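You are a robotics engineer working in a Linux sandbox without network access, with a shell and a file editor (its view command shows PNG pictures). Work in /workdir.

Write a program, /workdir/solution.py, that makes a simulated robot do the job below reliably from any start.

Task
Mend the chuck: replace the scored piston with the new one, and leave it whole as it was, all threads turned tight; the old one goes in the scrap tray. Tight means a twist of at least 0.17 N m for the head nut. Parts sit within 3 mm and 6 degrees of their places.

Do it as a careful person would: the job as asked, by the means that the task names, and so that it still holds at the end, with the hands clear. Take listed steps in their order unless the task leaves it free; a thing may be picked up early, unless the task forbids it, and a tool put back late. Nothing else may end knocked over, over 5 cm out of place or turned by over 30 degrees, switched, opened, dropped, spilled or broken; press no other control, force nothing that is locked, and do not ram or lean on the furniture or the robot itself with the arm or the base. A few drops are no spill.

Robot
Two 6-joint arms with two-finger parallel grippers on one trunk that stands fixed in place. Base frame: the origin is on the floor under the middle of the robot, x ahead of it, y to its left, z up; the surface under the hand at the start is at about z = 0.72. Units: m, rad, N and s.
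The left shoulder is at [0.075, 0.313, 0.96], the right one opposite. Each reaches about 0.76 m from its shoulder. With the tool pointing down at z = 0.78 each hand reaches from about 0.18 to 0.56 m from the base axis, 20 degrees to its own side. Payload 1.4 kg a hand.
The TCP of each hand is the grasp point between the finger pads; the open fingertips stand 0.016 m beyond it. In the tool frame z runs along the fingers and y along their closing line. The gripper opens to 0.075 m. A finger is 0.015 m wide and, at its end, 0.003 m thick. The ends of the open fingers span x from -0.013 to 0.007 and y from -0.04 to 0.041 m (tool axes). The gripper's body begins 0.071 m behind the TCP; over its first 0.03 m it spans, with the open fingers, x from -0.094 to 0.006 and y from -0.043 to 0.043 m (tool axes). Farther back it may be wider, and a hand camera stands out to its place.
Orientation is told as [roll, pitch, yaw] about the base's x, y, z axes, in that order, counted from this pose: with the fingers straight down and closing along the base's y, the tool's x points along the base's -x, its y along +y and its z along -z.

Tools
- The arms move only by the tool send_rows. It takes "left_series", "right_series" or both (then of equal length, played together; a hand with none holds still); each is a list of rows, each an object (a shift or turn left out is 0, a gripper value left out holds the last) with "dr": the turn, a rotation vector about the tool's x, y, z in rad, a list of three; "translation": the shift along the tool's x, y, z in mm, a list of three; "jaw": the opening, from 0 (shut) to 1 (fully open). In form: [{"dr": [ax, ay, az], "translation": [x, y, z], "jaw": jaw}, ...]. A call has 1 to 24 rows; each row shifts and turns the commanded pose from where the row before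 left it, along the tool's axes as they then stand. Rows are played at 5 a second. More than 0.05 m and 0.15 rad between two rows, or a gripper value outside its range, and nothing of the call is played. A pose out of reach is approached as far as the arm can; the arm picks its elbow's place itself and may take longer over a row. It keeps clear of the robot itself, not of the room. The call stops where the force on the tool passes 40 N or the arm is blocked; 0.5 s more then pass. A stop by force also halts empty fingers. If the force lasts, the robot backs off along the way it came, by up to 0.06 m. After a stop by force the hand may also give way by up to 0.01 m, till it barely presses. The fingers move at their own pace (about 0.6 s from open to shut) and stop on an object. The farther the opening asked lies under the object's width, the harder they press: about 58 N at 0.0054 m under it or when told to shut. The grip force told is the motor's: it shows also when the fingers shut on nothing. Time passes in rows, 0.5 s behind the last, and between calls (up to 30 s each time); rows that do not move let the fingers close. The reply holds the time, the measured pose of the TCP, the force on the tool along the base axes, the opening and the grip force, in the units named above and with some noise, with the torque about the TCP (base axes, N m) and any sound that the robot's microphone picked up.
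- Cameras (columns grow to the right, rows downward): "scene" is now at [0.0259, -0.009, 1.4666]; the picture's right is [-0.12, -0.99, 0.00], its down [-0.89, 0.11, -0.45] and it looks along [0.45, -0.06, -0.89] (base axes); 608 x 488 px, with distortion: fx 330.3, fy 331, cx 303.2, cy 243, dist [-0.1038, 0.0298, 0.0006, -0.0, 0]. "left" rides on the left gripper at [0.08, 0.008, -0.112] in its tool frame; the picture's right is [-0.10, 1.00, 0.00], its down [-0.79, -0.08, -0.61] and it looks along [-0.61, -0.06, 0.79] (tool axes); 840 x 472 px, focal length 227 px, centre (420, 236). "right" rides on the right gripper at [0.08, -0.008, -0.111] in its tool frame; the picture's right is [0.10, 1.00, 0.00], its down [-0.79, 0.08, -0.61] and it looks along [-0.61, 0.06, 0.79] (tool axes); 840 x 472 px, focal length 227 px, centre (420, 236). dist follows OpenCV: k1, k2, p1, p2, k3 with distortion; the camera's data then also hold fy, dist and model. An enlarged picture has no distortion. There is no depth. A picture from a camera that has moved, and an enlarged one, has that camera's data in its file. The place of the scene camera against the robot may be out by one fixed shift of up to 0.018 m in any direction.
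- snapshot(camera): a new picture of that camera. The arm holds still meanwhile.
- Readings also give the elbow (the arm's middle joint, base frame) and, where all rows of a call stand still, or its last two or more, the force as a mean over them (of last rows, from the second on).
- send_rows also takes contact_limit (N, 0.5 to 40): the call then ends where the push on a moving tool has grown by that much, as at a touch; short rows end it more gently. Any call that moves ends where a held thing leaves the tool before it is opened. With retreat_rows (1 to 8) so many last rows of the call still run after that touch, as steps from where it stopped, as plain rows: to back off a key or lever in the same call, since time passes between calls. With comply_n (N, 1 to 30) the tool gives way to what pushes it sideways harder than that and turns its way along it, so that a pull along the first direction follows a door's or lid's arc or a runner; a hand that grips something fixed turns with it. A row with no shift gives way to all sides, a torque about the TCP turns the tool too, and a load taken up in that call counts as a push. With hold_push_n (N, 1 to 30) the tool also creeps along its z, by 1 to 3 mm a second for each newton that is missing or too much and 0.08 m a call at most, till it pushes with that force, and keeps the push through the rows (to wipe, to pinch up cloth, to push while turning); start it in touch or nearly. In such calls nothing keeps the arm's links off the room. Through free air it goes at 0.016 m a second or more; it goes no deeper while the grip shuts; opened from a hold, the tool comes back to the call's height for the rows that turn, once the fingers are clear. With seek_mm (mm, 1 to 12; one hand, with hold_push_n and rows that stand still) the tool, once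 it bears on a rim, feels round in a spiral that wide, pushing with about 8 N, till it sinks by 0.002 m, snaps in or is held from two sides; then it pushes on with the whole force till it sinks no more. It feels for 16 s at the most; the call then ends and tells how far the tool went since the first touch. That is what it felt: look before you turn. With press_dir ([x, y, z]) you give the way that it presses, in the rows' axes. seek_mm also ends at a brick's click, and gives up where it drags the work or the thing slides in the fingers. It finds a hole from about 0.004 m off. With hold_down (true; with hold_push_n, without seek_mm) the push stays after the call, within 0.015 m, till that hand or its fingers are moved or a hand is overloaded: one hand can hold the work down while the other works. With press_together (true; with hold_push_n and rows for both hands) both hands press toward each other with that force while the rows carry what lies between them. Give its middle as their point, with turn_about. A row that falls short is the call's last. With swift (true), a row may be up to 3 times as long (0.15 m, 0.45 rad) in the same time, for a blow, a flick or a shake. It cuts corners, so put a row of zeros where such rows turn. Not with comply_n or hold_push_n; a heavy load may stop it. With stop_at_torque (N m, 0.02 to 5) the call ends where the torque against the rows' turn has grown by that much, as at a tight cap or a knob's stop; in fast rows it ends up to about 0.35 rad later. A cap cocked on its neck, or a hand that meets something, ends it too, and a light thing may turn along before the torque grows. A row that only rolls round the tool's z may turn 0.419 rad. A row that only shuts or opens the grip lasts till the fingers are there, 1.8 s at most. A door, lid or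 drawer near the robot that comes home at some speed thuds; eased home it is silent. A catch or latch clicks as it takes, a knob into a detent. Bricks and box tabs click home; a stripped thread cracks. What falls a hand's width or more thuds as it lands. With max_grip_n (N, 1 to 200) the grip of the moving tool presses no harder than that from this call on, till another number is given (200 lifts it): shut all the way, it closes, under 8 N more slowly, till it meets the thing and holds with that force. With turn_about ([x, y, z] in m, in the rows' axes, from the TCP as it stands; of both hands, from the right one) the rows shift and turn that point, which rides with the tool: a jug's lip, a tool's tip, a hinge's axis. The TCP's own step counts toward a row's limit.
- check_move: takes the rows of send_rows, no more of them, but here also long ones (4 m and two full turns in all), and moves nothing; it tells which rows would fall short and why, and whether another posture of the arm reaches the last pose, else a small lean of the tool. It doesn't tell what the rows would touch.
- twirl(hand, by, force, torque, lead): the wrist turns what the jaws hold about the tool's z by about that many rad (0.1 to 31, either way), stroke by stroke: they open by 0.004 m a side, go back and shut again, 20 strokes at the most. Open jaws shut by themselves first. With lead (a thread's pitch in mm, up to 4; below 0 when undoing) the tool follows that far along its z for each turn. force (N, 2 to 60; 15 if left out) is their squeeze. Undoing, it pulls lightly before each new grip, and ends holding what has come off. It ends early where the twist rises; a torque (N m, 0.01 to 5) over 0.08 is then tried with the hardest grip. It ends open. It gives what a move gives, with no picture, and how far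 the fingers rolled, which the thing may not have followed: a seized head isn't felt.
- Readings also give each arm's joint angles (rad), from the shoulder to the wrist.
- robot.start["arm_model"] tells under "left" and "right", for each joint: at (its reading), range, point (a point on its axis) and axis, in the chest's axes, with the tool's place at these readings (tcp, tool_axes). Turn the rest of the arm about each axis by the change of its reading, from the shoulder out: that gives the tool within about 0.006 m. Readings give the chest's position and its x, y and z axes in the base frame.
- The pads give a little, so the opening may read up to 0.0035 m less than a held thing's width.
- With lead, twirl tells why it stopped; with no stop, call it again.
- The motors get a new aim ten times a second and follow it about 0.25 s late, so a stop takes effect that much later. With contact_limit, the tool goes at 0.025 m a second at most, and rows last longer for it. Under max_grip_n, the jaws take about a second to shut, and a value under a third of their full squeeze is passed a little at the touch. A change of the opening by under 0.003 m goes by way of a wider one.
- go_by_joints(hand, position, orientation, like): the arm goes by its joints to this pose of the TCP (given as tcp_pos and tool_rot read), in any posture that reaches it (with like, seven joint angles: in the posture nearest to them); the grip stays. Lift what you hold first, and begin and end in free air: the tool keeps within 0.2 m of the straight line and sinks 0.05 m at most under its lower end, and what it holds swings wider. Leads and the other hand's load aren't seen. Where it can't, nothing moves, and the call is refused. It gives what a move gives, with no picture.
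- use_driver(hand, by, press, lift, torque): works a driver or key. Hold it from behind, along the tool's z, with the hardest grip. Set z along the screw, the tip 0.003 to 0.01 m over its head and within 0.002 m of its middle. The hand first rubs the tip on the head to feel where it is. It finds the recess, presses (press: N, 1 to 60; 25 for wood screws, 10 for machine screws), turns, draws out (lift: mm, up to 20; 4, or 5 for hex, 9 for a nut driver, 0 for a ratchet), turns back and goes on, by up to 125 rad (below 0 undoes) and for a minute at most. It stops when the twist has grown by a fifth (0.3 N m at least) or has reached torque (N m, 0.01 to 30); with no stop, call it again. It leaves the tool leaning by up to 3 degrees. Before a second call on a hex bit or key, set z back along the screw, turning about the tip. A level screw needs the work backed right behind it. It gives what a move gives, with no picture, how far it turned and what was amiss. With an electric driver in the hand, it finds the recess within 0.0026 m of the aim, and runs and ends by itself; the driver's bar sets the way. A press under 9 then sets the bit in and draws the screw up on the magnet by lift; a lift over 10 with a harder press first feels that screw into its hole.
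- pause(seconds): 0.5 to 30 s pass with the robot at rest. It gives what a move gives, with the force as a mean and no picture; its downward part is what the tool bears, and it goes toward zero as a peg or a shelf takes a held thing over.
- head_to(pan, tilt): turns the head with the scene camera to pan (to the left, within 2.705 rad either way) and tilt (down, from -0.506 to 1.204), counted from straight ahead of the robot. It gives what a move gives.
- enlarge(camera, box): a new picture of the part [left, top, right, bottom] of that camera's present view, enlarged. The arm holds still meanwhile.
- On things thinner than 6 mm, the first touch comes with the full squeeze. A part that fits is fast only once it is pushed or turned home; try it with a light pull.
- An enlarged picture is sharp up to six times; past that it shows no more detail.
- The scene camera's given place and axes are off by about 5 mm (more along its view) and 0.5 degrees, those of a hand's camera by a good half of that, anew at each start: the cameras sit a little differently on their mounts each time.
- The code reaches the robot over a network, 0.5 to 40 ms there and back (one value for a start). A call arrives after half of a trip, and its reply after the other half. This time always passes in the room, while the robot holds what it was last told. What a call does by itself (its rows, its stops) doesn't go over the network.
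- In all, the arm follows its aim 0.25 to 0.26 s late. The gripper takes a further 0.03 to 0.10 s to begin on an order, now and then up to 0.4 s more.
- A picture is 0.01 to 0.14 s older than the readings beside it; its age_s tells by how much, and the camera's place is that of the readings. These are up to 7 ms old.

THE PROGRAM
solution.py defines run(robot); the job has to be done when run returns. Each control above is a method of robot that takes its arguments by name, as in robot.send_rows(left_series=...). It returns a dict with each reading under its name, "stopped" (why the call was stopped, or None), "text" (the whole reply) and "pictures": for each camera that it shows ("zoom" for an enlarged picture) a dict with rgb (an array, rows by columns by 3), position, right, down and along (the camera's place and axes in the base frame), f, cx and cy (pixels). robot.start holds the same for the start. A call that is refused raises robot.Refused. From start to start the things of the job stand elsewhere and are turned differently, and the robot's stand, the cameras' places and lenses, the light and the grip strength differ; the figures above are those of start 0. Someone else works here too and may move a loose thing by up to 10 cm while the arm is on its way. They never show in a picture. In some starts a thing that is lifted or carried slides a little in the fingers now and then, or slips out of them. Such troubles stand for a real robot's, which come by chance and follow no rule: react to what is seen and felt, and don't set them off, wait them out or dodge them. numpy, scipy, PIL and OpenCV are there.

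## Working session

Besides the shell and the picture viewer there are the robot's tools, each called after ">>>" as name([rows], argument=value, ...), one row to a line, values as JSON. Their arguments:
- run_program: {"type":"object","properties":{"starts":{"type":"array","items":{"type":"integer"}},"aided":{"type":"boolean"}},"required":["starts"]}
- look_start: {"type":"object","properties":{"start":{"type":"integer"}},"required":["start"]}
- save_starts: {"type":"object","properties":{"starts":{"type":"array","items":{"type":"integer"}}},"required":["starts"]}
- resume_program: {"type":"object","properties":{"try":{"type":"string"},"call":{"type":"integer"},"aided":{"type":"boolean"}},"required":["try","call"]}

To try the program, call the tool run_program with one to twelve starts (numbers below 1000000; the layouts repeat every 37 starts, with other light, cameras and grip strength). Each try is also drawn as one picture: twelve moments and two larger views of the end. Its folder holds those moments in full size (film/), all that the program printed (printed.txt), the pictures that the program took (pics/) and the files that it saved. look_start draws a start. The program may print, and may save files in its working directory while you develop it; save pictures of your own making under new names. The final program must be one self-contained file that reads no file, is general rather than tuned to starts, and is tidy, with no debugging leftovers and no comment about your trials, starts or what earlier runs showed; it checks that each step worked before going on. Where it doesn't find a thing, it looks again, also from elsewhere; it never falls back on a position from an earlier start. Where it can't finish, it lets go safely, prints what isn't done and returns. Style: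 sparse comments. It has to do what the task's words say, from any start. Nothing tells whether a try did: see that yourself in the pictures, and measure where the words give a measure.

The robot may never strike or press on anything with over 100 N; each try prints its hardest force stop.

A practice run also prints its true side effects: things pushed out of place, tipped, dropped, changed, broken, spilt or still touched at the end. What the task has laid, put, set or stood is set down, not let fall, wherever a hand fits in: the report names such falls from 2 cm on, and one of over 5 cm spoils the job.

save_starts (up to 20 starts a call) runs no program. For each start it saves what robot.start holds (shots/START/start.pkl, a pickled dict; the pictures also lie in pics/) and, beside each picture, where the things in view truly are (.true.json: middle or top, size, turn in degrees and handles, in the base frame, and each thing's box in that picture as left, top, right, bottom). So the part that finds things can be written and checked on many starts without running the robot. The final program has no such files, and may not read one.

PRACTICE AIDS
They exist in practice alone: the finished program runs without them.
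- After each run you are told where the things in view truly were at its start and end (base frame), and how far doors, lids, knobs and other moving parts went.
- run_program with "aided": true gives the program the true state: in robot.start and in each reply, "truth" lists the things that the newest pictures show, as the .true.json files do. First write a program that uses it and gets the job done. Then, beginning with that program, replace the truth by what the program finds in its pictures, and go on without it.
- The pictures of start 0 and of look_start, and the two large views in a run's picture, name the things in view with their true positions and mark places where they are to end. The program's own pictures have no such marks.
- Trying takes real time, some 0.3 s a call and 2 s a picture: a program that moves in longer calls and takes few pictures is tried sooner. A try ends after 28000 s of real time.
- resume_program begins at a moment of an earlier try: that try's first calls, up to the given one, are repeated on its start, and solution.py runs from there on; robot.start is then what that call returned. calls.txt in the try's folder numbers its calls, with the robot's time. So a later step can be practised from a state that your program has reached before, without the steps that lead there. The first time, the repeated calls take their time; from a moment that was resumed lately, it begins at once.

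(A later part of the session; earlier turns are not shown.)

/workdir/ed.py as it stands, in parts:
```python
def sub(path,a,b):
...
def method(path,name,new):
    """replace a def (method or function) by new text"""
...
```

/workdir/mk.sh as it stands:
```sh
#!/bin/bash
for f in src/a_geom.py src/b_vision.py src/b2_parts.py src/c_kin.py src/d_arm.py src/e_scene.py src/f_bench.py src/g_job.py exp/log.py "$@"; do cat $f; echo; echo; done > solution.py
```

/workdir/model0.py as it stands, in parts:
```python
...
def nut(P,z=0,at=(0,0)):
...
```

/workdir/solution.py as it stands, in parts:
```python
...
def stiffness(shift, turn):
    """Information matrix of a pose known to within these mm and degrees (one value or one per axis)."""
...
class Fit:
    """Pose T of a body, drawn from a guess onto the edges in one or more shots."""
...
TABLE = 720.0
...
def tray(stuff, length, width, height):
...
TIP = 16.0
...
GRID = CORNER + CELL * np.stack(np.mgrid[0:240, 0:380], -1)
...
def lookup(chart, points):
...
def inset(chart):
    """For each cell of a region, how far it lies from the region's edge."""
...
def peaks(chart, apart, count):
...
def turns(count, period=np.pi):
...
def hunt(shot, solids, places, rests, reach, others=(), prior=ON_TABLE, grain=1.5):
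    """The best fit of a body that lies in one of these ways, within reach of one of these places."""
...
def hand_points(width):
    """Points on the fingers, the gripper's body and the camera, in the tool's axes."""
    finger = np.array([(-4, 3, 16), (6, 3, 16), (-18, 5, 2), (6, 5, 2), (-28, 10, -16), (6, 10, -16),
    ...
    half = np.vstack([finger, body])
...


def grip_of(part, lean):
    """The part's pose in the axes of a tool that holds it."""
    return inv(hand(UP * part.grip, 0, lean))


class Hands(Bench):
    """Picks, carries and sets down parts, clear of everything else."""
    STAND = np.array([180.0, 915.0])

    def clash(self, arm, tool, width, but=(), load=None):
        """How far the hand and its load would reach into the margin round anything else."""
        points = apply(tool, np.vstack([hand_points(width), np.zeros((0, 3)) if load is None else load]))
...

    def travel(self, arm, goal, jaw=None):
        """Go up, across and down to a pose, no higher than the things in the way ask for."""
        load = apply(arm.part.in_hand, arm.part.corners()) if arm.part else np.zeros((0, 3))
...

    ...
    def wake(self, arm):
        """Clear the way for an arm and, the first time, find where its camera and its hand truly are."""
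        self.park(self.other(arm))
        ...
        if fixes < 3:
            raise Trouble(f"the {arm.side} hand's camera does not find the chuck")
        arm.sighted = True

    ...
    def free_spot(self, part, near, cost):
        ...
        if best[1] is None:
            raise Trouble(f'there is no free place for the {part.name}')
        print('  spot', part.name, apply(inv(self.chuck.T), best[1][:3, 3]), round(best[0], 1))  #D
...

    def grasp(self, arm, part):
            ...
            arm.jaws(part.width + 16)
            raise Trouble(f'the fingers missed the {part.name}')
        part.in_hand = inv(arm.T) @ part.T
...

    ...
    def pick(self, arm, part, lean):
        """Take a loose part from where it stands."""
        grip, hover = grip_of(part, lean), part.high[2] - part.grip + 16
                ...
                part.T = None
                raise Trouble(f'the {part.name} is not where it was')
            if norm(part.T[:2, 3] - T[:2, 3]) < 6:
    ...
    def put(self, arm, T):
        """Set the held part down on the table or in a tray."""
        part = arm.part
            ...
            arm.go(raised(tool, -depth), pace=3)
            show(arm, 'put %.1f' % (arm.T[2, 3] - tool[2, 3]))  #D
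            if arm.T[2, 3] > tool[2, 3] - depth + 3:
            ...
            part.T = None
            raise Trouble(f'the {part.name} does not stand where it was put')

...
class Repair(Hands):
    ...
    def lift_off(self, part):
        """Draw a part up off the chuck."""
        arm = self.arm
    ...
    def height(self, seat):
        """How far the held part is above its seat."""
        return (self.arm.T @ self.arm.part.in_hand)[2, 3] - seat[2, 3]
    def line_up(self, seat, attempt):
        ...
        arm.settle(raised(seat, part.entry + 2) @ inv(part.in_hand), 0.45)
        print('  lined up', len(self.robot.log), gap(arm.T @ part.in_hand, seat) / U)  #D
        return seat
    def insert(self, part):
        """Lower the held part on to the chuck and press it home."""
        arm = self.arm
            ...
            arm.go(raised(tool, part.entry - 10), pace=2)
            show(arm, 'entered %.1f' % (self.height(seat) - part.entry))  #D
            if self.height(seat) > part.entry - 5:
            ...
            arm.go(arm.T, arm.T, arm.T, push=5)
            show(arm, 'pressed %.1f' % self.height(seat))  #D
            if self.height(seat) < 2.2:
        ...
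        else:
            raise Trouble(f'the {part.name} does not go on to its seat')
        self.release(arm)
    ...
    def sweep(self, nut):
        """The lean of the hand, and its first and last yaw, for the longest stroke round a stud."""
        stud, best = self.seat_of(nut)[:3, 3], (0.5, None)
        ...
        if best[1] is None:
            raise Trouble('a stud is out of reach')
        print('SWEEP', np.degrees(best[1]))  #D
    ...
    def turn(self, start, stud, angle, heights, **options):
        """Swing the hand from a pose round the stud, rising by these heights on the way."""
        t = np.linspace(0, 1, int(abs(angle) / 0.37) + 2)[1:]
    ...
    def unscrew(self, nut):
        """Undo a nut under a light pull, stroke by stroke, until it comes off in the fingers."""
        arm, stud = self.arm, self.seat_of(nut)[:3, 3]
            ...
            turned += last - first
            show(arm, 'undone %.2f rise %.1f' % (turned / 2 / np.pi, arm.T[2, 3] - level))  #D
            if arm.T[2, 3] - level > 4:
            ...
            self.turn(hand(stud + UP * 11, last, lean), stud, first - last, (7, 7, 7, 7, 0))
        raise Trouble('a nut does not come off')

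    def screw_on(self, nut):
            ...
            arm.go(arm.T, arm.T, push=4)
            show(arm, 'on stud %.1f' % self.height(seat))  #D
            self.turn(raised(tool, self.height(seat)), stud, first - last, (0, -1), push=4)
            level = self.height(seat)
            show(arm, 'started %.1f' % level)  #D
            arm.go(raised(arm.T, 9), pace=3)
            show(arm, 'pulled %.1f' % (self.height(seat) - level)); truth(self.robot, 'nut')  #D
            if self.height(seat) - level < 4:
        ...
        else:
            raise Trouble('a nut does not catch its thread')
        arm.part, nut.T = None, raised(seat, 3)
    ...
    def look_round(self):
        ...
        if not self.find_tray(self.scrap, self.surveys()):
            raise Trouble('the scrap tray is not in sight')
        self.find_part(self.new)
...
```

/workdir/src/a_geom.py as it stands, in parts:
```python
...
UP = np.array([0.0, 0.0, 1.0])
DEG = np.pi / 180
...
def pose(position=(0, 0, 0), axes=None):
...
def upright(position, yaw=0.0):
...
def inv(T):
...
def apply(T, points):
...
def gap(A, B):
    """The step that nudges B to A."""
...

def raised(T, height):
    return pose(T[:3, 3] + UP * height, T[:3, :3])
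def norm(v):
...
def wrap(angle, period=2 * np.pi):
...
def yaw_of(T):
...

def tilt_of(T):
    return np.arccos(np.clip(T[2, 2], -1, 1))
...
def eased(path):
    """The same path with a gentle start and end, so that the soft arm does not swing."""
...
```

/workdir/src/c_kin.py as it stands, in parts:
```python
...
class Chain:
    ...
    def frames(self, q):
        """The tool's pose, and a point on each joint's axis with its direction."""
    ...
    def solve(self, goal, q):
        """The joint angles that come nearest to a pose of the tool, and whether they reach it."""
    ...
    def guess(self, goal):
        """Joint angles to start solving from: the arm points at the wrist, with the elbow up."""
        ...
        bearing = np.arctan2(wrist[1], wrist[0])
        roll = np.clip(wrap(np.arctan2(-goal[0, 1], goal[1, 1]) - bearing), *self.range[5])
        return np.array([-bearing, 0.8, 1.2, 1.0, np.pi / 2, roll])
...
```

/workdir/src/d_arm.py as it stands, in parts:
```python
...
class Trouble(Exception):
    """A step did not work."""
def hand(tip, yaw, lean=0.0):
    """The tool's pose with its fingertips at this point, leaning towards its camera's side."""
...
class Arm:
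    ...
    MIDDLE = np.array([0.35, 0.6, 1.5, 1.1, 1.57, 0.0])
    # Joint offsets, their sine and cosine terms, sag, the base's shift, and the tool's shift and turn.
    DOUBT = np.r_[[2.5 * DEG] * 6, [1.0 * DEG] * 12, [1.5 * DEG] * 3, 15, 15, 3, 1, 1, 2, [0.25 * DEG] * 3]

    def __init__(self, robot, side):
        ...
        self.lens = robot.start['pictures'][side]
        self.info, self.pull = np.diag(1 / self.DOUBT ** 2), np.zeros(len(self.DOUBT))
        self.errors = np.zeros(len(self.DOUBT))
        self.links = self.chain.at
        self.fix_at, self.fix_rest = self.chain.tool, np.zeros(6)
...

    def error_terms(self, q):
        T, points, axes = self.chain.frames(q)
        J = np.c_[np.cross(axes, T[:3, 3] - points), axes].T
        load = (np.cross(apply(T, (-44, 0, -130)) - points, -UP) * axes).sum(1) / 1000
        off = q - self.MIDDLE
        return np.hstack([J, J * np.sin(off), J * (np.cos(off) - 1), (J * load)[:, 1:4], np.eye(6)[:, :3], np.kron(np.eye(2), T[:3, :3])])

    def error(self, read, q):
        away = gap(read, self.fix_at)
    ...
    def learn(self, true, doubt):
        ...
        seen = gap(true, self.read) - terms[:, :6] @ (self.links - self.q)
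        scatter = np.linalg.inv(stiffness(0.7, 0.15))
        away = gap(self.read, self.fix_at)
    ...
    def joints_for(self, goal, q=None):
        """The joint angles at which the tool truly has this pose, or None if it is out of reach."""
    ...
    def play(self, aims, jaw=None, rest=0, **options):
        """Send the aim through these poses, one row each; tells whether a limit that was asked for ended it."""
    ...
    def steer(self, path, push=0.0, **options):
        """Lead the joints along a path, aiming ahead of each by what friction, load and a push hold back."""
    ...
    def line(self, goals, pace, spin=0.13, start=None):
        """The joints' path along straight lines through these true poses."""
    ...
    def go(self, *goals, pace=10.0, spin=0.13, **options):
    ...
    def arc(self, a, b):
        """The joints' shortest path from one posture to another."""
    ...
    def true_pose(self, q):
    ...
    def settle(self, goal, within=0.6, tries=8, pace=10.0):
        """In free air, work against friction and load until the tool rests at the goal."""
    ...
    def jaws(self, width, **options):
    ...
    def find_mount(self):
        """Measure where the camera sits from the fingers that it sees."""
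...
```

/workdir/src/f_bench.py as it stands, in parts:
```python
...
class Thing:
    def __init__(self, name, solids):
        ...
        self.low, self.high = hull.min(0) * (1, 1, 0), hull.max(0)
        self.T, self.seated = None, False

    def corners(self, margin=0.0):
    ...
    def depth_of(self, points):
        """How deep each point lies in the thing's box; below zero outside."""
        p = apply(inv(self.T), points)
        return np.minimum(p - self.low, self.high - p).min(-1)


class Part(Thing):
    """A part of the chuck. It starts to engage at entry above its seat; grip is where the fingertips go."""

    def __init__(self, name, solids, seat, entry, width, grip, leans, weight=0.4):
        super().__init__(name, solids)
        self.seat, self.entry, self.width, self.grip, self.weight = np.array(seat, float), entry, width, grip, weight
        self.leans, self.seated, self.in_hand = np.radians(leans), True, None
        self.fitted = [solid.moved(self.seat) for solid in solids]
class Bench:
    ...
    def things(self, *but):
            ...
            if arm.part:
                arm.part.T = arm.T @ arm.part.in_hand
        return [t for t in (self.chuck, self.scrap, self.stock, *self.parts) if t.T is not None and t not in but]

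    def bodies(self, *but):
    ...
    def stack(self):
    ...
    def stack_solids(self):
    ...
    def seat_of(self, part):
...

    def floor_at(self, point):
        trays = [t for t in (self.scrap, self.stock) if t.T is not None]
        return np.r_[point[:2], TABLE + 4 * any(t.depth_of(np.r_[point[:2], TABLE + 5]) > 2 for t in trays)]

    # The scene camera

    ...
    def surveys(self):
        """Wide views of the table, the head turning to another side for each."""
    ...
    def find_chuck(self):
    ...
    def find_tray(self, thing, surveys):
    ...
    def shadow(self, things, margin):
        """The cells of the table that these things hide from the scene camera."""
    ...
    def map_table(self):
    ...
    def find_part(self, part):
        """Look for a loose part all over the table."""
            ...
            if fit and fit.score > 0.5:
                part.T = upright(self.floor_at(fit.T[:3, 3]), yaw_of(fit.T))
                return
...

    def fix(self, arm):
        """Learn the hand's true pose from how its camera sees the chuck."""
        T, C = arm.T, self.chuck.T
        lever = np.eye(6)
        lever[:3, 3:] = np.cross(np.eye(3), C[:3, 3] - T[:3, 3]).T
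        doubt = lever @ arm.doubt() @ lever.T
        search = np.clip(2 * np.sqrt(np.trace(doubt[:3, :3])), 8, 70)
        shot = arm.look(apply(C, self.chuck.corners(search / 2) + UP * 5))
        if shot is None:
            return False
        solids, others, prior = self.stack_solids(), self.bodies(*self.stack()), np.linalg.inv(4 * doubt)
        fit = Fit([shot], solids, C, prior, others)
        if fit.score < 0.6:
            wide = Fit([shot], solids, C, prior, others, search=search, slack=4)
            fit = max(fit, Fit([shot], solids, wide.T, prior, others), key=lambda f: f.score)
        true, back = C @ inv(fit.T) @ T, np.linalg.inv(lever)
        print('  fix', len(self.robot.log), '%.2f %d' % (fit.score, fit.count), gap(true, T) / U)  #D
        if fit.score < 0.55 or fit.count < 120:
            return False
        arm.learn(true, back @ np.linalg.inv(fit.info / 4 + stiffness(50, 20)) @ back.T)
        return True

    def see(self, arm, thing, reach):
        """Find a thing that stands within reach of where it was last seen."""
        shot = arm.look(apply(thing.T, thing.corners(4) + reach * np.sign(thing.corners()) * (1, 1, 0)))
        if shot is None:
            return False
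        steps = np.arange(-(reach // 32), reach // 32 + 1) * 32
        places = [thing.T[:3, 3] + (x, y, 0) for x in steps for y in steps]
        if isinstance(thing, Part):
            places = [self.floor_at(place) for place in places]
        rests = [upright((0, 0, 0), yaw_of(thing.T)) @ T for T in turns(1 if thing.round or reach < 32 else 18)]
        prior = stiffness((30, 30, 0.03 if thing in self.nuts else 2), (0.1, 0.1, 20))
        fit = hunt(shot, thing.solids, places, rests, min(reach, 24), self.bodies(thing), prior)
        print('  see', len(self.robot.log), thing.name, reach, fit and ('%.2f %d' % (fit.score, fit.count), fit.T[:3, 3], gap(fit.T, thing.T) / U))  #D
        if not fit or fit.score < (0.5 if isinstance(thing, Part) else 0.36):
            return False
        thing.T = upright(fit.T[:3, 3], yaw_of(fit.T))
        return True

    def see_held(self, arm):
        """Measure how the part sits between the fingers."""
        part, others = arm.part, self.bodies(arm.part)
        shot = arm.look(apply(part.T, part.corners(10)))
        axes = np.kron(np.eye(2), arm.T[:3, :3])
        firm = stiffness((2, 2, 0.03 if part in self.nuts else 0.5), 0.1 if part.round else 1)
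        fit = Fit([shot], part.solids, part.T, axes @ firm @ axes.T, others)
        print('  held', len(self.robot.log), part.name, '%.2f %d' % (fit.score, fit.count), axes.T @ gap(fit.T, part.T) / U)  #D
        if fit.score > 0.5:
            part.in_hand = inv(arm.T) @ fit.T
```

```bash
cd /workdir && python3 - <<'E'
exec(open('ed.py').read())
sub('d_arm.py',"""    # Joint offsets, their sine and cosine terms, sag, the base's shift, and the tool's shift and turn.
    DOUBT = np.r_[[2.5 * DEG] * 6, [1.0 * DEG] * 12, [1.5 * DEG] * 3, 15, 15, 3, 1, 1, 2, [0.25 * DEG] * 3]
""","""    # The joints' offsets and their change with the angle, sag, the base's shift and tilt, the tool's shift and turn.
    DOUBT = np.r_[[0.8 * DEG] * 3, [2.5 * DEG] * 3, [0.4 * DEG] * 6, [0.6 * DEG] * 3, 16, 16, 6, [0.8 * DEG] * 2, [0.5] * 3, [0.1 * DEG] * 3]
    USUAL = np.r_[[0] * 12, [1.4 * DEG] * 3, [0] * 11]
""")
sub('d_arm.py',"""        self.info, self.pull = np.diag(1 / self.DOUBT ** 2), np.zeros(len(self.DOUBT))
        self.errors = np.zeros(len(self.DOUBT))
""","""        middle = hand(self.chain.points[0] * (0, 0.5, 0) + (375, 0, 800), 0)
        on_average = self.error_terms(self.chain.solve(middle, self.chain.guess(middle))[0])[:3] / [[7], [7], [2]]
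        self.info, self.pull = np.diag(1 / self.DOUBT ** 2) + on_average.T @ on_average, self.USUAL / self.DOUBT ** 2
        self.errors = np.linalg.solve(self.info, self.pull)
""")
method('d_arm.py','error_terms','''
    def error_terms(self, q):
        T, points, axes = self.chain.frames(q)
        J = np.c_[np.cross(axes, T[:3, 3] - points), axes].T
        load = (np.cross(apply(T, (-44, 0, -130)) - points, -UP) * axes).sum(1) / 1000
        base = lever(T[:3, 3] - points[0])[:, :5]
        return np.hstack([J, J * np.sin(q - self.MIDDLE), (J * load)[:, 1:4], base, np.kron(np.eye(2), T[:3, :3])])
''')
sub('d_arm.py',"scatter = np.linalg.inv(stiffness(0.7, 0.15))","scatter = np.linalg.inv(stiffness(0.55, 0.1))")
sub('a_geom.py',"def raised(",'''def lever(arm):
    """Tells a step about one point as a step about another, which lies this far from it."""
    carry = np.eye(6)
    carry[:3, 3:] = np.cross(np.eye(3), arm).T
    return carry


def raised(''')
sub('a_geom.py',"def tilt_of(",'''def heading(tool):
    """The yaw of a hand, whatever its lean."""
    return np.arctan2(-tool[0, 1], tool[1, 1])


def tilt_of(''')
sub('c_kin.py',"np.arctan2(-goal[0, 1], goal[1, 1])","heading(goal)")
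method('f_bench.py','fix','''
    def fix(self, arm):
        """Learn the hand's true pose from how its camera sees the chuck."""
        T, C = arm.T, self.chuck.T
        carry = lever(C[:3, 3] - T[:3, 3])
        doubt = carry @ arm.doubt() @ carry.T
        search = np.clip(2 * np.sqrt(np.trace(doubt[:3, :3])), 8, 70)
        shot = arm.look(apply(C, self.chuck.corners(search / 2) + UP * 5))
        if shot is None:
            return False
        solids, others, prior = self.stack_solids(), self.bodies(*self.stack()), np.linalg.inv(4 * doubt)
        fit = Fit([shot], solids, C, prior, others)
        if fit.score < 0.6:
            wide = Fit([shot], solids, C, prior, others, search=search, slack=4)
            fit = max(fit, Fit([shot], solids, wide.T, prior, others), key=lambda f: f.score)
        true, back = C @ inv(fit.T) @ arm.T, np.linalg.inv(carry)
        print('  fix', len(self.robot.log), '%.2f %d' % (fit.score, fit.count), gap(true, arm.T) / U)  #D
        if fit.score < 0.55 or fit.count < 120:
            return False
        arm.learn(true, back @ np.linalg.inv(fit.info / 4 + stiffness(50, 20)) @ back.T)
        return True
''')
method('f_bench.py','floor_at','''
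    def floor_at(self, point):
        trays = [t for t in (self.scrap, self.stock) if t.T is not None]
        return np.r_[point[:2], TABLE + 4 * any(t.covers(point) for t in trays)]
''')
sub('f_bench.py',"""        return np.minimum(p - self.low, self.high - p).min(-1)
""","""        return np.minimum(p - self.low, self.high - p).min(-1)

    def covers(self, point, margin=0.0):
        return np.all(abs(apply(inv(self.T), np.r_[point[:2], TABLE])[:2]) < self.high[:2] + margin)

    def stands_at(self, T):
        \"\"\"Of the two ways round in which an oblong thing may stand, take the one nearer to how it last stood.\"\"\"
        self.yaw += wrap(yaw_of(T) - self.yaw, np.pi)
        self.T = upright(T[:3, 3], self.yaw)
""")
sub('f_bench.py',"self.T, self.seated = None, False","self.T, self.yaw, self.seated = None, 0.0, False")
sub('f_bench.py',"""                arm.part.T = arm.T @ arm.part.in_hand
""","""                arm.part.T = arm.T @ arm.part.in_hand
                arm.part.yaw = yaw_of(arm.part.T)
""")
sub('f_bench.py',"part.T = upright(self.floor_at(fit.T[:3, 3]), yaw_of(fit.T))","part.stands_at(upright(self.floor_at(fit.T[:3, 3]), yaw_of(fit.T)))")
method('f_bench.py','see','''
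    def see(self, arm, thing, reach):
        """Find a thing that stands within reach of where it was last seen."""
        shot = arm.look(apply(thing.T, thing.corners(6) + reach * np.sign(thing.corners()) * (1, 1, 0)))
        if shot is None:
            return False
        steps = np.arange(-(reach // 32), reach // 32 + 1) * 32
        places = [self.floor_at(thing.T[:2, 3] + (x, y)) - UP * 4 * (thing is self.scrap) for x in steps for y in steps]
        rests = [upright((0, 0, 0), yaw_of(thing.T)) @ T for T in turns(1 if thing.round or reach < 32 else 18)]
        prior, others = stiffness((30, 30, 0.03 if thing in self.nuts else 4), (0.1, 0.1, 20)), self.bodies(thing)
        for height in (0,) if thing in self.nuts else (0, 9, -9):
            fit = hunt(shot, thing.solids, [place + UP * height for place in places], rests, min(reach, 24), others, prior)
            print('  see', len(self.robot.log), thing.name, reach, height, fit and ('%.2f %d' % (fit.score, fit.count), fit.T[:3, 3], gap(fit.T, thing.T) / U))  #D
            if fit and fit.score > (0.36 if thing is self.scrap else 0.48) and not self.taken(thing, fit.T):
                thing.stands_at(fit.T)
                return True
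        return False

    def taken(self, thing, T):
        return thing in self.parts and any(norm(other.T[:3, 3] - T[:3, 3]) < 15 for other in self.things(thing) if other in self.parts)

    def sits(self, arm, part):
        """Whether the camera shows a part at its seat."""
        seat = self.seat_of(part)
        shot = arm.look(apply(seat, part.corners(8)))
        if shot is None:
            return False
        prior = stiffness((0.05, 0.05, 3), 0.1) if part.round else stiffness(2, 1)
        fit = Fit([shot], part.solids, seat, prior, self.bodies(part))
        print('  sits', len(self.robot.log), part.name, '%.2f %d' % (fit.score, fit.count), gap(fit.T, seat) / U)  #D
        return fit.score > 0.4 and norm(gap(fit.T, seat)[:3]) < 2.2
''')
method('f_bench.py','see_held','''
    def see_held(self, arm):
        """Measure how the part sits between the fingers; tells how far it has slid."""
        part = arm.part
        shot = arm.look(apply(arm.T @ part.in_hand, part.corners(14)))
        others = self.bodies(part)
        axes = np.kron(np.eye(2), arm.T[:3, :3])
        firm = stiffness((2, 2, 0.03 if part in self.nuts else 0.5), 0.1 if part.round else 1)
        fit = Fit([shot], part.solids, part.T, axes @ firm @ axes.T, others)
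        loose = Fit([shot], part.solids, part.T, axes @ stiffness((2, 0.3, 6), (0.3, 4, 0.3)) @ axes.T, others, search=10, slack=3)
        loose = Fit([shot], part.solids, loose.T, axes @ stiffness((2, 0.3, 2), (0.3, 2, 0.3)) @ axes.T, others)
        print('  held', len(self.robot.log), part.name, *['%.2f %d %s' % (f.score, f.count, (axes.T @ gap(f.T, part.T) / U).round(1)) for f in (fit, loose)])  #D
        if loose.score > fit.score + 0.08:
            fit = loose
        if fit.score > 0.42:
            part.in_hand = inv(arm.T) @ fit.T
''')
E
cat > src/g_job.py <<'E'
# ---------------------------------------------------------------- moving things about

def hand_points(width):
    """Points on the fingers, the gripper's body and the camera, in the tool's axes."""
    finger = np.array([(-4, 3, 16), (6, 3, 16), (-18, 5, 2), (6, 5, 2), (-28, 10, -16), (6, 10, -16),
                       (-38, 17, -34), (6, 17, -34), (-45, 23, -52), (6, 23, -52)]) + (0, width / 2, 0)
    body = [(x, y, -71) for x in (-94, -44, 6) for y in (0, 45)] + [(60, 24, -92), (100, 24, -105), (105, 24, -135), (-80, 35, -200)]
    half = np.vstack([finger, body])
    return np.vstack([half, half * (1, -1, 1)])


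def grip_of(part, lean, yaw=0.0):
    """The part's pose in the axes of a tool that holds it."""
    return inv(hand(UP * part.grip, yaw, lean))


def cheapest(options):
    return min(options, key=lambda option: option[0])


class Hands(Bench):
    """Picks, carries and sets down parts, clear of everything else."""
    STAND = np.array([180.0, 915.0])

    def other(self, arm):
        return self.arms[arm is self.arms[0]]

    def holder(self, part):
        return next((arm for arm in self.arms if arm.part is part), None)

    def clash(self, arm, tool, width, but=(), load=None):
        """How far the hand and its load would reach into the margin round anything else."""
        points = apply(tool, np.vstack([hand_points(width), np.zeros((0, 3)) if load is None else load]))
        depths = [thing.depth_of(points).max() + 8 for thing in self.things(arm.part, *but)]
        depths.append((self.STAND - points[:, ::2]).min(1).max())
        depths.append(np.minimum(lookup(self.blocked, points), TABLE + 280 - points[:, 2]).max())
        return max(0.0, *depths)

    def above(self, arm, T, rise):
        """The pose that much higher, or as high as the arm reaches."""
        return next((raised(T, h) for h in np.arange(rise, 0, -6) if arm.room(raised(T, h)) > DEG), T)

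    def travel(self, arm, goal, jaw=None):
        """Go up, across and down to a pose, no higher than the things in the way ask for."""
        load = apply(arm.part.in_hand, arm.part.corners()) if arm.part else np.zeros((0, 3))
        width, best = max(arm.width, jaw or 0), None
        short = norm(gap(goal, arm.T)[:2]) < 20
        for level in TABLE + np.array([0] * int(short) + [60, 90, 120, 132, 150, 180]):
            ends = [self.above(arm, T, level - apply(T, np.vstack([load, UP * TIP]))[:, 2].min()) for T in (arm.T, goal)]
            up, down = arm.line([ends[0]], 20), arm.line([goal], 15, start=ends[1])
            across = arm.arc(up[-1], down[0])
            fine = np.linspace(across[0], across[-1], 2 * len(across))
            depth = sum(self.clash(arm, arm.true_pose(q), width, load=load) for q in fine)
            if best is None or depth < best[0] - 5:
                best = depth, up + across[1:] + down[1:]
            if depth == 0:
                break
        print('  travel', arm.side, goal[:3, 3].round(), 'level', level, 'clash', round(best[0]), len(best[1]))  #D
        arm.parked = False
        arm.steer(eased(best[1]), jaw=jaw)

    def park(self, arm):
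        if not arm.parked:
            rest = hand(arm.chain.points[0] * (0, 1.07, 0) + (270, 0, TABLE + 340), 0, 25 * DEG)
            up = arm.line([self.above(arm, arm.T, TABLE + 190 - arm.T[2, 3])], 25)
            arm.steer(eased(up + arm.arc(up[-1], arm.joints_for(rest))[1:]))
            arm.parked = True

    def park_both(self):
        for arm in self.arms:
            self.park(arm)

    def view_of_chuck(self, arm, height, turn, lean):
        middle = self.chuck.T[:3, 3]
        bearing = arm.bearing(middle)
        for back in range(20, 400, 20):
            tip = middle + (-back * np.cos(bearing), -back * np.sin(bearing), height)
            view = hand(tip, bearing + turn * DEG * min(1, 60 / back), (lean + min(back / 10, 20)) * DEG)
            if arm.room(view) > 6 * DEG:
                return view
        raise Trouble('the chuck is out of reach')

    def wake(self, arm):
        """Clear the way for an arm and, the first time, find where its camera and its hand truly are."""
        self.park(self.other(arm))
        if arm.sighted:
            return
        reach = norm(GRID - arm.chain.points[0][:2])
        plain = inset(self.bare & ~self.shadow(self.things(), 0)) * (reach < 470) * (GRID[..., 0] > 350)
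        for at in peaks(plain, 80, 4):
            yaw = arm.bearing(np.r_[at, 0])
            self.travel(arm, hand((*(at - 70 * np.array([np.cos(yaw), np.sin(yaw)])), TABLE + 150), yaw))
            if arm.find_mount():
                break
        fixes = 0
        for view in ((175, 0, 10), (150, 45, 0), (150, -45, 0), (140, 0, 32), (140, 80, 10), (160, -20, 20)):
            self.travel(arm, self.view_of_chuck(arm, *view))
            fixes += self.fix(arm)
        if fixes < 3:
            raise Trouble(f"the {arm.side} hand's camera does not find the chuck")
        arm.sighted = True

    def stance(self, arm, part, T, in_hand):
        """What it costs to hold a part at this pose, and for a round part the turn of that pose which costs least."""
        on_chuck = self.chuck.covers(T[:3, 3])
        top = max(apply(t.T, t.corners())[:, 2].max() for t in self.stack() if t is not part)
        rise = top + 10 - T[2, 3] if on_chuck else 45
        but = self.stack() if on_chuck else [t for t in self.things() if t.covers(T[:3, 3])]
        bearing, best = arm.bearing(T[:3, 3]), (np.inf, None)
        for turned in [upright(T[:3, 3], bearing + yaw * DEG) for yaw in sorted(range(-100, 101, 20), key=abs)] if part.round else [T]:
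            tool = turned @ inv(in_hand)
            cost = abs(wrap(heading(tool) - bearing))
            if cost < best[0]:
                cost += self.clash(arm, tool, part.width + 16, (part, *but)) / 2
            if cost < best[0]:
                room = arm.room(raised(tool, rise), tool) / DEG
                cost += max(0, 8 - room) ** 2 / 6 if room > 1 else np.inf
            if cost < best[0]:
                best = cost, turned
        return best

    def plan(self, arm, part, *poses):
        """The cost of the best grip with which an arm gets a part to all of these poses, and that grip."""
        best = (np.inf, None)
        for k, lean in enumerate(part.leans):
            for yaw in (0,) if part.round else (0, np.pi):
                if k < best[0]:
                    grip = grip_of(part, lean, yaw)
                    best = cheapest([best, (k + sum(self.stance(arm, part, T, grip)[0] for T in poses), grip)])
        return best

    def tool_at(self, arm, part, T, in_hand):
        """The pose of a tool that holds a part at this place."""
        T = None if in_hand is None else self.stance(arm, part, T, in_hand)[1]
        if T is None:
            raise Trouble(f'the {arm.side} hand cannot hold the {part.name} there')
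        return T @ inv(in_hand)

    def free_spot(self, part, near, arms, cost):
        """The pose on bare table, close to a point and to these arms, that suits a cost best."""
        free = self.bare.copy()
        for thing in self.things(part):
            free &= thing.depth_of(np.dstack([GRID, np.full(free.shape, thing.T[2, 3] + 1)])) < 0
        room, edge = inset(free), inset(self.bare)
        reach = np.max([norm(GRID - arm.chain.points[0][:2]) for arm in arms], 0)
        outline = np.array([(x, y, 0) for x in np.linspace(part.low[0], part.high[0], 5) for y in (part.low[1], 0, part.high[1])])
        spots = []
        for at in GRID[::4, ::4][((room > 35) & (reach < 600))[::4, ::4]]:
            for turn in turns(1 if part.round else 8, 2 * np.pi):
                T = upright((*at, TABLE), yaw_of(self.chuck.T)) @ turn
                clear = lookup(room, apply(T, outline)).min()
                if clear > 22:
                    risk = max(0, 40 - clear) / 8 + max(0, 80 - lookup(edge, apply(T, outline)).min()) / 20
                    spots.append((norm(at - near[:2]) / 40 + risk + max(0, lookup(reach, at) - 440) / 25, T))
        best = (np.inf, None)
        for base, T in sorted(spots, key=lambda spot: spot[0]):
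            if base + 1.5 < best[0]:
                best = cheapest([best, (base + cost(T), T)])
        if best[1] is None:
            raise Trouble(f'there is no free place for the {part.name}')
        print('  spot', part.name, apply(inv(self.chuck.T), best[1][:3, 3]), round(best[0], 1))  #D
        return best[1]

    def clamp(self, arm, part, force=200):
        arm.jaws(0, max_grip_n=force)
        if abs(arm.width + 1.3 - part.width) > 3:
            show(arm, 'MISSED')  #D
            arm.jaws(part.width + 16, max_grip_n=200)
            raise Trouble(f'the fingers missed the {part.name}')

    def hold(self, arm, part, in_hand):
        arm.part, part.seated, part.in_hand = part, False, in_hand.copy()
        part.in_hand[1, 3] = 0

    def release(self, arm):
        self.things()
        part, arm.part = arm.part, None
        arm.go(arm.T)
        arm.jaws(part.width + 14)

    def pick(self, arm, part, grip):
        """Take a loose part from where it stands."""
        self.wake(arm)
        hover = part.high[2] - part.grip + 18
        for _ in range(4):
            tool = self.tool_at(arm, part, part.T, grip)
            self.travel(arm, raised(tool, hover), jaw=part.width + 22)
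            self.fix(arm)
            if not (self.see(arm, part, 20) or self.see(arm, part, 110)):
                part.T = None
                raise Trouble(f'the {part.name} is not where it was')
            if norm(gap(part.T, tool @ grip)[:2]) < 6:
                break
        if part.round:
            part.T = upright(part.T[:3, 3], yaw_of(tool @ grip))
        tool = part.T @ inv(grip)
        arm.settle(raised(tool, hover - 12), 1.5)
        arm.settle(raised(tool, max(0, 4 - part.grip)), 0.8, pace=6)
        if part.grip < 4:
            arm.go(raised(tool, -2), pace=2)
        self.clamp(arm, part)
        self.hold(arm, part, inv(arm.T) @ part.T)
        arm.go(raised(arm.T, 20), pace=6)
        self.see_held(arm)

    def put(self, arm, T):
        """Set the held part down on the table or in a tray."""
        part = arm.part
        self.travel(arm, raised(self.tool_at(arm, part, T, part.in_hand), 20))
        self.see_held(arm)
        self.fix(arm)
        tool = self.tool_at(arm, part, T, part.in_hand)
        arm.settle(raised(tool, 10), 2, tries=2)
        for depth in range(5, 26, 5):
            arm.go(raised(tool, -depth), pace=3)
            show(arm, 'put %.1f' % (arm.T[2, 3] - tool[2, 3]))  #D
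            if arm.T[2, 3] > tool[2, 3] - depth + 3:
                break
        self.release(arm)
        part.stands_at(upright(self.floor_at(part.T[:3, 3]), part.yaw))
        arm.go(raised(arm.T, part.high[2] - part.grip + 18), pace=8)
        if not self.see(arm, part, 15):
            part.T = None
            raise Trouble(f'the {part.name} does not stand where it was put')

    def bring(self, part, goal, arms):
        """Get a part into the fingers of one of these arms, with a grip that suits its goal; by way of the table if need be."""
        taker = min(arms, key=lambda arm: self.plan(arm, part, goal)[0])
        giver, limit = self.holder(part), self.plan(taker, part, goal)[0] + 5
        if giver in arms and self.stance(giver, part, goal, part.in_hand)[0] < limit:
            return giver
        if not giver:
            giver = min(self.arms, key=lambda arm: self.plan(arm, part, part.T)[0])
            cost, grip, arm = cheapest((*self.plan(arm, part, part.T, goal), arm) for arm in arms)
            print('BRING', part.name, cost, limit, arm.side)  #D
            if cost < limit + self.plan(giver, part, part.T)[0]:
                self.pick(arm, part, grip)
                return arm
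            self.pick(giver, part, self.plan(giver, part, part.T)[1])
        between_us = (giver.chain.points[0] + taker.chain.points[0]) / 2 + (280, 0, 0)
        self.put(giver, self.free_spot(part, between_us, (giver, taker),
                                       lambda T: self.stance(giver, part, T, part.in_hand)[0] + self.plan(taker, part, T, goal)[0] - limit + 5))
        self.pick(taker, part, self.plan(taker, part, part.T, goal)[1])
        return taker

    def locate(self, thing):
        """Find a thing anew whose place has been lost."""
        if thing.T is None:
            self.park_both()
            if thing is not self.scrap:
                self.find_part(thing)
            elif not self.find_tray(thing, self.surveys()):
                raise Trouble('the scrap tray is not in sight')


# ---------------------------------------------------------------- the repair

class Repair(Hands):
    PITCH, THREAD = 1.0, 6.1 * 2 * np.pi
    TWIST = 0.3

    def lift_off(self, part):
        """Draw a part up off the chuck."""
        arm = self.arm
        grip = self.plan(arm, part, part.T)[1]
        tool, rise = self.tool_at(arm, part, part.T, grip), self.chuck.high[2] + 9 - part.seat[2]
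        self.travel(arm, raised(tool, rise - part.grip), jaw=part.width + 14)
        self.fix(arm)
        arm.settle(raised(tool, rise - part.grip - 5), 1.5)
        arm.settle(raised(tool, 5), 1.5)
        self.fix(arm)
        arm.settle(raised(tool, -1.0 * (part is self.gasket)), 0.7)
        self.clamp(arm, part)
        self.hold(arm, part, inv(arm.T) @ tool @ grip)
        arm.go(raised(arm.T, rise), pace=4)
        self.see_held(arm)

    def set_aside(self, arm):
        part = arm.part
        near = self.chuck.T[:3, 3] + 0.12 * (arm.chain.points[0] - self.chuck.T[:3, 3])
        self.put(arm, self.free_spot(part, near, [arm], lambda T: self.stance(arm, part, T, part.in_hand)[0]))

    def height(self, seat):
        """How far the held part is above its seat."""
        return (self.arm.T @ self.arm.part.in_hand)[2, 3] - seat[2, 3]

    def line_up(self, seat, attempt):
        """The tool's pose for seating the held part, which is brought just over where it engages; later attempts feel round that place."""
        arm, part = self.arm, self.arm.part
        if attempt == 0:
            self.travel(arm, raised(seat, part.entry + 14) @ inv(part.in_hand))
            self.see_held(arm)
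        arm.settle(raised(seat, part.entry + 5) @ inv(part.in_hand), 1.2)
        self.see_held(arm)
        self.fix(arm)
        seat = pose(0.5 * np.sqrt(max(0, attempt - 1)) * np.array([np.cos(2.4 * attempt), np.sin(2.4 * attempt), 0])) @ seat
        arm.settle(raised(seat, part.entry + 2) @ inv(part.in_hand), 0.45)
        print('  lined up', len(self.robot.log), gap(arm.T @ part.in_hand, seat) / U)  #D
        return seat @ inv(part.in_hand)

    def insert(self, part):
        """Lower the held part on to the chuck and press it home."""
        arm = self.arm
        seat = self.tool_at(arm, part, self.seat_of(part), part.in_hand) @ part.in_hand
        for attempt in range(12):
            tool = self.line_up(seat, attempt)
            arm.go(raised(tool, part.entry - 10), pace=2)
            show(arm, 'entered %.1f' % (self.height(seat) - part.entry))  #D
            if self.height(seat) > part.entry - 5:
                continue
            arm.go(raised(tool, -2), pace=4)
            arm.go(arm.T, arm.T, arm.T, push=5)
            show(arm, 'pressed %.1f' % self.height(seat))  #D
            if self.height(seat) < 1.8:
                break
        else:
            raise Trouble(f'the {part.name} does not go on to its seat')
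        self.release(arm)
        part.T, part.seated = self.seat_of(part), True
        arm.go(raised(arm.T, self.chuck.high[2] + 10 - part.seat[2] - part.grip), pace=8)
        self.fix(arm)
        self.sits(arm, part)

    def sweep(self, nut):
        """The lean of the hand, and its first and last yaw, for the longest stroke round a stud."""
        stud, best = self.seat_of(nut)[:3, 3], (0.5, None)
        for lean in nut.leans:
            first = None
            for yaw in self.arm.bearing(stud) + np.radians(range(-126, 127, 6)):
                if self.arm.room(hand(stud + UP * 32, yaw, lean), hand(stud + UP * 8, yaw, lean)) < 3 * DEG:
                    first = None
                    continue
                first = yaw if first is None else first
                if yaw - first - 1.5 * lean > best[0]:
                    best = yaw - first - 1.5 * lean, (lean, first, yaw)
        if best[1] is None:
            raise Trouble('a stud is out of reach')
        print('SWEEP', np.degrees(best[1]))  #D
        return best[1]

    def turn(self, start, stud, angle, heights, **options):
        """Swing the hand from a pose round the stud, rising by these heights on the way."""
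        t = np.linspace(0, 1, int(abs(angle) / 0.37) + 2)[1:]
        rise = np.interp(t, np.linspace(0, 1, len(heights)), heights)
        poses = [upright(stud + UP * h, angle * k) @ pose(-stud) @ start for k, h in zip(t, rise)]
        self.arm.go(*poses, spin=0.41, swift=True, **options)

    def take_hold(self, nut, yaw, lean, force=200, look=False):
        """Shut the fingers on a nut that is on its stud, with the hand at this yaw."""
        arm, stud = self.arm, self.seat_of(nut)[:3, 3]
        tool = hand(stud + UP * 11, yaw, lean)
        if norm(apply(arm.T, UP * TIP) - stud) < 25:
            arm.jaws(44, max_grip_n=200)
            now = arm.bearing(stud) + wrap(heading(arm.T) - arm.bearing(stud))
            self.turn(hand(stud + UP * 11, now, lean), stud, yaw - now, (7, 7, 7, 7, 0))
        else:
            self.travel(arm, raised(tool, 21), jaw=44)
            look = True
        if look:
            self.fix(arm)
        arm.settle(tool, 1.0)
        self.clamp(arm, nut, force)
        return tool

    def unscrew(self, nut):
        """Undo a nut under a light pull, stroke by stroke, until it comes off in the fingers."""
        arm, stud = self.arm, self.seat_of(nut)[:3, 3]
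        lean, first, last = self.sweep(nut)
        for _ in np.arange(0, 2 * self.THREAD, last - first):
            tool = self.take_hold(nut, first, lean)
            level, in_hand = arm.T[2, 3], inv(arm.T) @ upright(stud + UP * 6, first)
            self.turn(tool, stud, last - first, (0, 10, 10, 10))
            print('  undone %.2f rise %.1f' % (_ / 2 / np.pi, arm.T[2, 3] - level))  #D
            if arm.T[2, 3] - level > 4:
                self.hold(arm, nut, in_hand)
                arm.go(hand(stud + UP * 30, last, lean))
                self.see_held(arm)
                return
        raise Trouble('a nut does not come off')

    def start_thread(self, nut):
        """Put a nut on its stud and turn it until it stands a pull."""
        arm, stud = self.arm, self.seat_of(nut)[:3, 3]
        lean, first, last = self.sweep(nut)
        if arm.part is not nut:
            self.pick(arm, nut, grip_of(nut, lean))
        seat = upright(stud, last)
        for attempt in range(10):
            tool = self.line_up(seat, attempt)
            arm.go(raised(tool, nut.entry - 5), pace=2)
            arm.go(arm.T, arm.T, push=4)
            show(arm, 'on stud %.1f' % self.height(seat))  #D
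            self.turn(raised(tool, self.height(seat)), stud, first - last, (0, -1), push=4)
            level = self.height(seat)
            show(arm, 'started %.1f' % level)  #D
            arm.go(raised(arm.T, 9), pace=3)
            show(arm, 'pulled %.1f' % (self.height(seat) - level)); truth(self.robot, 'nut')  #D
            if self.height(seat) - level < 4:
                self.release(arm)
                nut.T, nut.seated = raised(seat, 3), True
                return
            self.turn(arm.T, stud, last - first, (3, 3))
        raise Trouble('a nut does not catch its thread')

    def tighten(self, nut):
        """Run a nut down in a grip that slips once it is snug, then twist it tight in the hardest grip."""
        arm, stud = self.arm, self.seat_of(nut)[:3, 3]
        lean, first, last = self.sweep(nut)
        drags = []
        for turned in np.arange(2 * (last - first), 2 * self.THREAD, last - first):
            self.turn(self.take_hold(nut, last, lean, 12), stud, first - last, (0, 0))
            drags.append(arm.moment[2])
            if turned < self.THREAD + 1:
                continue
            nut.T, drag, twists = self.seat_of(nut), np.clip(np.median(drags), 0.05, 0.15), []
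            self.take_hold(nut, (first + last) / 2 + 0.5, lean, look=True)
            while len(twists) < (30 if np.median(twists[-3:] or 0) > 0.08 else 8):
                arm.play([upright(stud, -2 * DEG) @ pose(-stud) @ arm.aim], rest=2)
                twists.append(arm.moment[2] - drag)
                if len(twists) > 2 and np.median(twists[-3:]) > self.TWIST:
                    print('  TIGHT', len(self.robot.log), np.round(drags, 2), np.round(twists, 2), gap(arm.aim, arm.read)[5] / DEG)  #D
                    arm.go(arm.T)
                    arm.jaws(44)
                    arm.go(raised(arm.T, 20))
                    return
            print('  NOT TIGHT', np.round(twists, 2))  #D
        raise Trouble('a nut does not come tight')

    def look_round(self):
        self.park_both()
        self.find_chuck()
        self.arm = min(self.arms, key=lambda arm: norm(arm.chain.points[0] - self.chuck.T[:3, 3]))
        self.find_tray(self.stock, [self.survey])
        self.locate(self.scrap)
        self.locate(self.new)
        self.map_table()

    def take_off(self, part):
        self.locate(part)
        if part.seated:
            self.wake(self.arm)
            (self.unscrew if part in self.nuts else self.lift_off)(part)
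        if self.holder(part):
            self.set_aside(self.arm)

    def scrap_piston(self, part):
        self.locate(self.scrap)
        self.locate(part)
        if part.seated:
            self.wake(self.arm)
            self.lift_off(part)
        if not self.holder(part) and self.scrap.covers(part.T[:3, 3], -15):
            return
        arm = self.bring(part, raised(self.scrap.T, 4), self.arms)
        self.travel(arm, raised(self.tool_at(arm, part, raised(self.scrap.T, 4), part.in_hand), 45))
        if not (self.see(arm, self.scrap, 24) or self.see(arm, self.scrap, 110)):
            self.scrap.T = None
            raise Trouble('the scrap tray is not where it was')
        self.put(arm, raised(self.scrap.T, 4))

    def put_on(self, part):
        self.locate(part)
        if part in self.nuts:
            if not part.seated:
                self.start_thread(part)
            self.tighten(part)
            self.fix(self.arm)
            self.sits(self.arm, part)
        elif not part.seated:
            self.bring(part, self.seat_of(part), [self.arm])
            self.insert(part)

    def regroup(self):
        """After a step has failed, note what the hands have lost and open the empty ones."""
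        self.things()
        for arm in self.arms:
            if not arm.parked:
                arm.play([], rest=3)
                if arm.part and abs(arm.width + 1.3 - arm.part.width) > 3:
                    arm.part.T, arm.part = None, None
                if not arm.part and arm.squeeze > 3:
                    arm.jaws(arm.width + 16, max_grip_n=200)

    def persist(self, step, *parts):
        for left in range(5, -1, -1):
            try:
                return step(*parts)
            except (Trouble, self.robot.Refused) as trouble:
                print('TROUBLE', len(self.robot.log), trouble); truth(self.robot, '')  #D
                self.regroup()
                if not left:
                    raise

    def steps(self):
        return [(self.look_round,), *[(self.take_off, part) for part in (*self.nuts, self.head, self.bush, self.gasket)],
                (self.scrap_piston, self.old), *[(self.put_on, part) for part in (self.new, self.gasket, self.bush, self.head, *self.nuts[::-1])],
                (self.park_both,)]
E
cat > exp/log.py <<'E'
import pickle, time, os, sys, types
np.set_printoptions(precision=2,suppress=True,linewidth=200,legacy='1.25')
U=np.array([1,1,1,DEG,DEG,DEG])
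START=int(os.getcwd().split('start')[-1]) if '_start' in os.getcwd() else -1
class Spy:
    def __init__(s,robot): s.r=robot; s.start=robot.start; s.Refused=robot.Refused; s.log=[]; s.truth=robot.start.get('truth')
    def __getattr__(s,name):
        def f(**k):
            r=getattr(s.r,name)(**k); s.last=r; s.truth=r.get('truth')
            s.log.append((len(s.log)+1,name,k,{a:b for a,b in r.items() if a!='pictures'}))
            extra=[l for l in r['text'].split('\n') if l and not l.startswith(('left_','right_','t:','chest','head pan','left joints','right joints','taken')) and 'times; it has' not in l]
            if (extra and name not in('enlarge','snapshot')) or r['stopped']: print('   #',len(s.log),name,r.get('t'),extra)
            return r
        return f
def show(a,tag=''):
    print(len(a.robot.log),tag,'T',a.T[:3,3].round(1),'aim-read',(gap(a.aim,a.read)/U).round(1),'F',a.force,'M',a.moment,'w %.1f %.0f'%(a.width,a.squeeze))
def truth(robot,*names):
    print('   TRUTH',[(t['name'],t.get('centre'),t.get('yaw'),t.get('tilt')) for t in robot.truth or [] if any(n in t['name'] for n in names)])
def run(robot):
    s=Spy(robot); old=sys.stdout; sys.stdout=open('out.txt','w',buffering=1); pickle.dump(robot.start,open('start.pkl','wb'))
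    try: exp(s); print('DONE',file=old)
    except Exception as e:
        import traceback; print('CRASH',traceback.format_exc()); print('CRASH',repr(e),file=old)
    finally: pickle.dump(s.log,open('log.pkl','wb')); sys.stdout=old
def _mod():
    m=types.ModuleType('sol'); sys.modules['sol']=m
    for k,v in list(globals().items()):
        if isinstance(v,type) and v.__module__ in('<run_path>','sol','__main__'): v.__module__='sol'; setattr(m,k,v)
def keep(a,name,*more):
    _mod(); r=a.robot
    class P(pickle.Pickler):
        def persistent_id(s,o): return 'robot' if o is r else None
    with open(name+'.pkl','wb') as f: P(f).dump((len(r.log),a,more))
def again(robot,path):
    _mod()
    class P(pickle.Unpickler):
        def persistent_load(s,o): return robot
    n,a,more=P(open('/workdir/runs/'+path+'.pkl','rb')).load(); robot.log=[None]*n
    return (a,*more)
E
cat > exp/e10.py <<'E'
def strip_test(j):
    j.look_round(); j.wake(j.arm); a=j.arm; nut=j.nuts[0]; stud=nut.T[:3,3]; lean,first,last=j.sweep(nut)
    j.take_hold(nut,last-.3,lean)
    for k in range(90):
        a.play([upright(stud,-(1 if k<15 else 2)*DEG)@pose(-stud)@a.aim],rest=2); show(a,'tighten %d'%k); truth(j.robot,'nut')
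    a.go(a.T); a.jaws(44); j.park_both()
def exp(robot):
    j=Repair(robot)
    if START==43: return strip_test(j)
    for k,s in enumerate(j.steps()):
        print('STEP',k,s[0].__name__,[p.name for p in s[1:]],'call',len(robot.log),'cpu %.0f'%time.process_time()); j.persist(*s)
        if k in(0,5,6,10): keep(j,'s%d'%k)
E
./mk.sh exp/e10.py && python3 -c "import ast;ast.parse(open('solution.py').read())"
```

```text
(no output)
```

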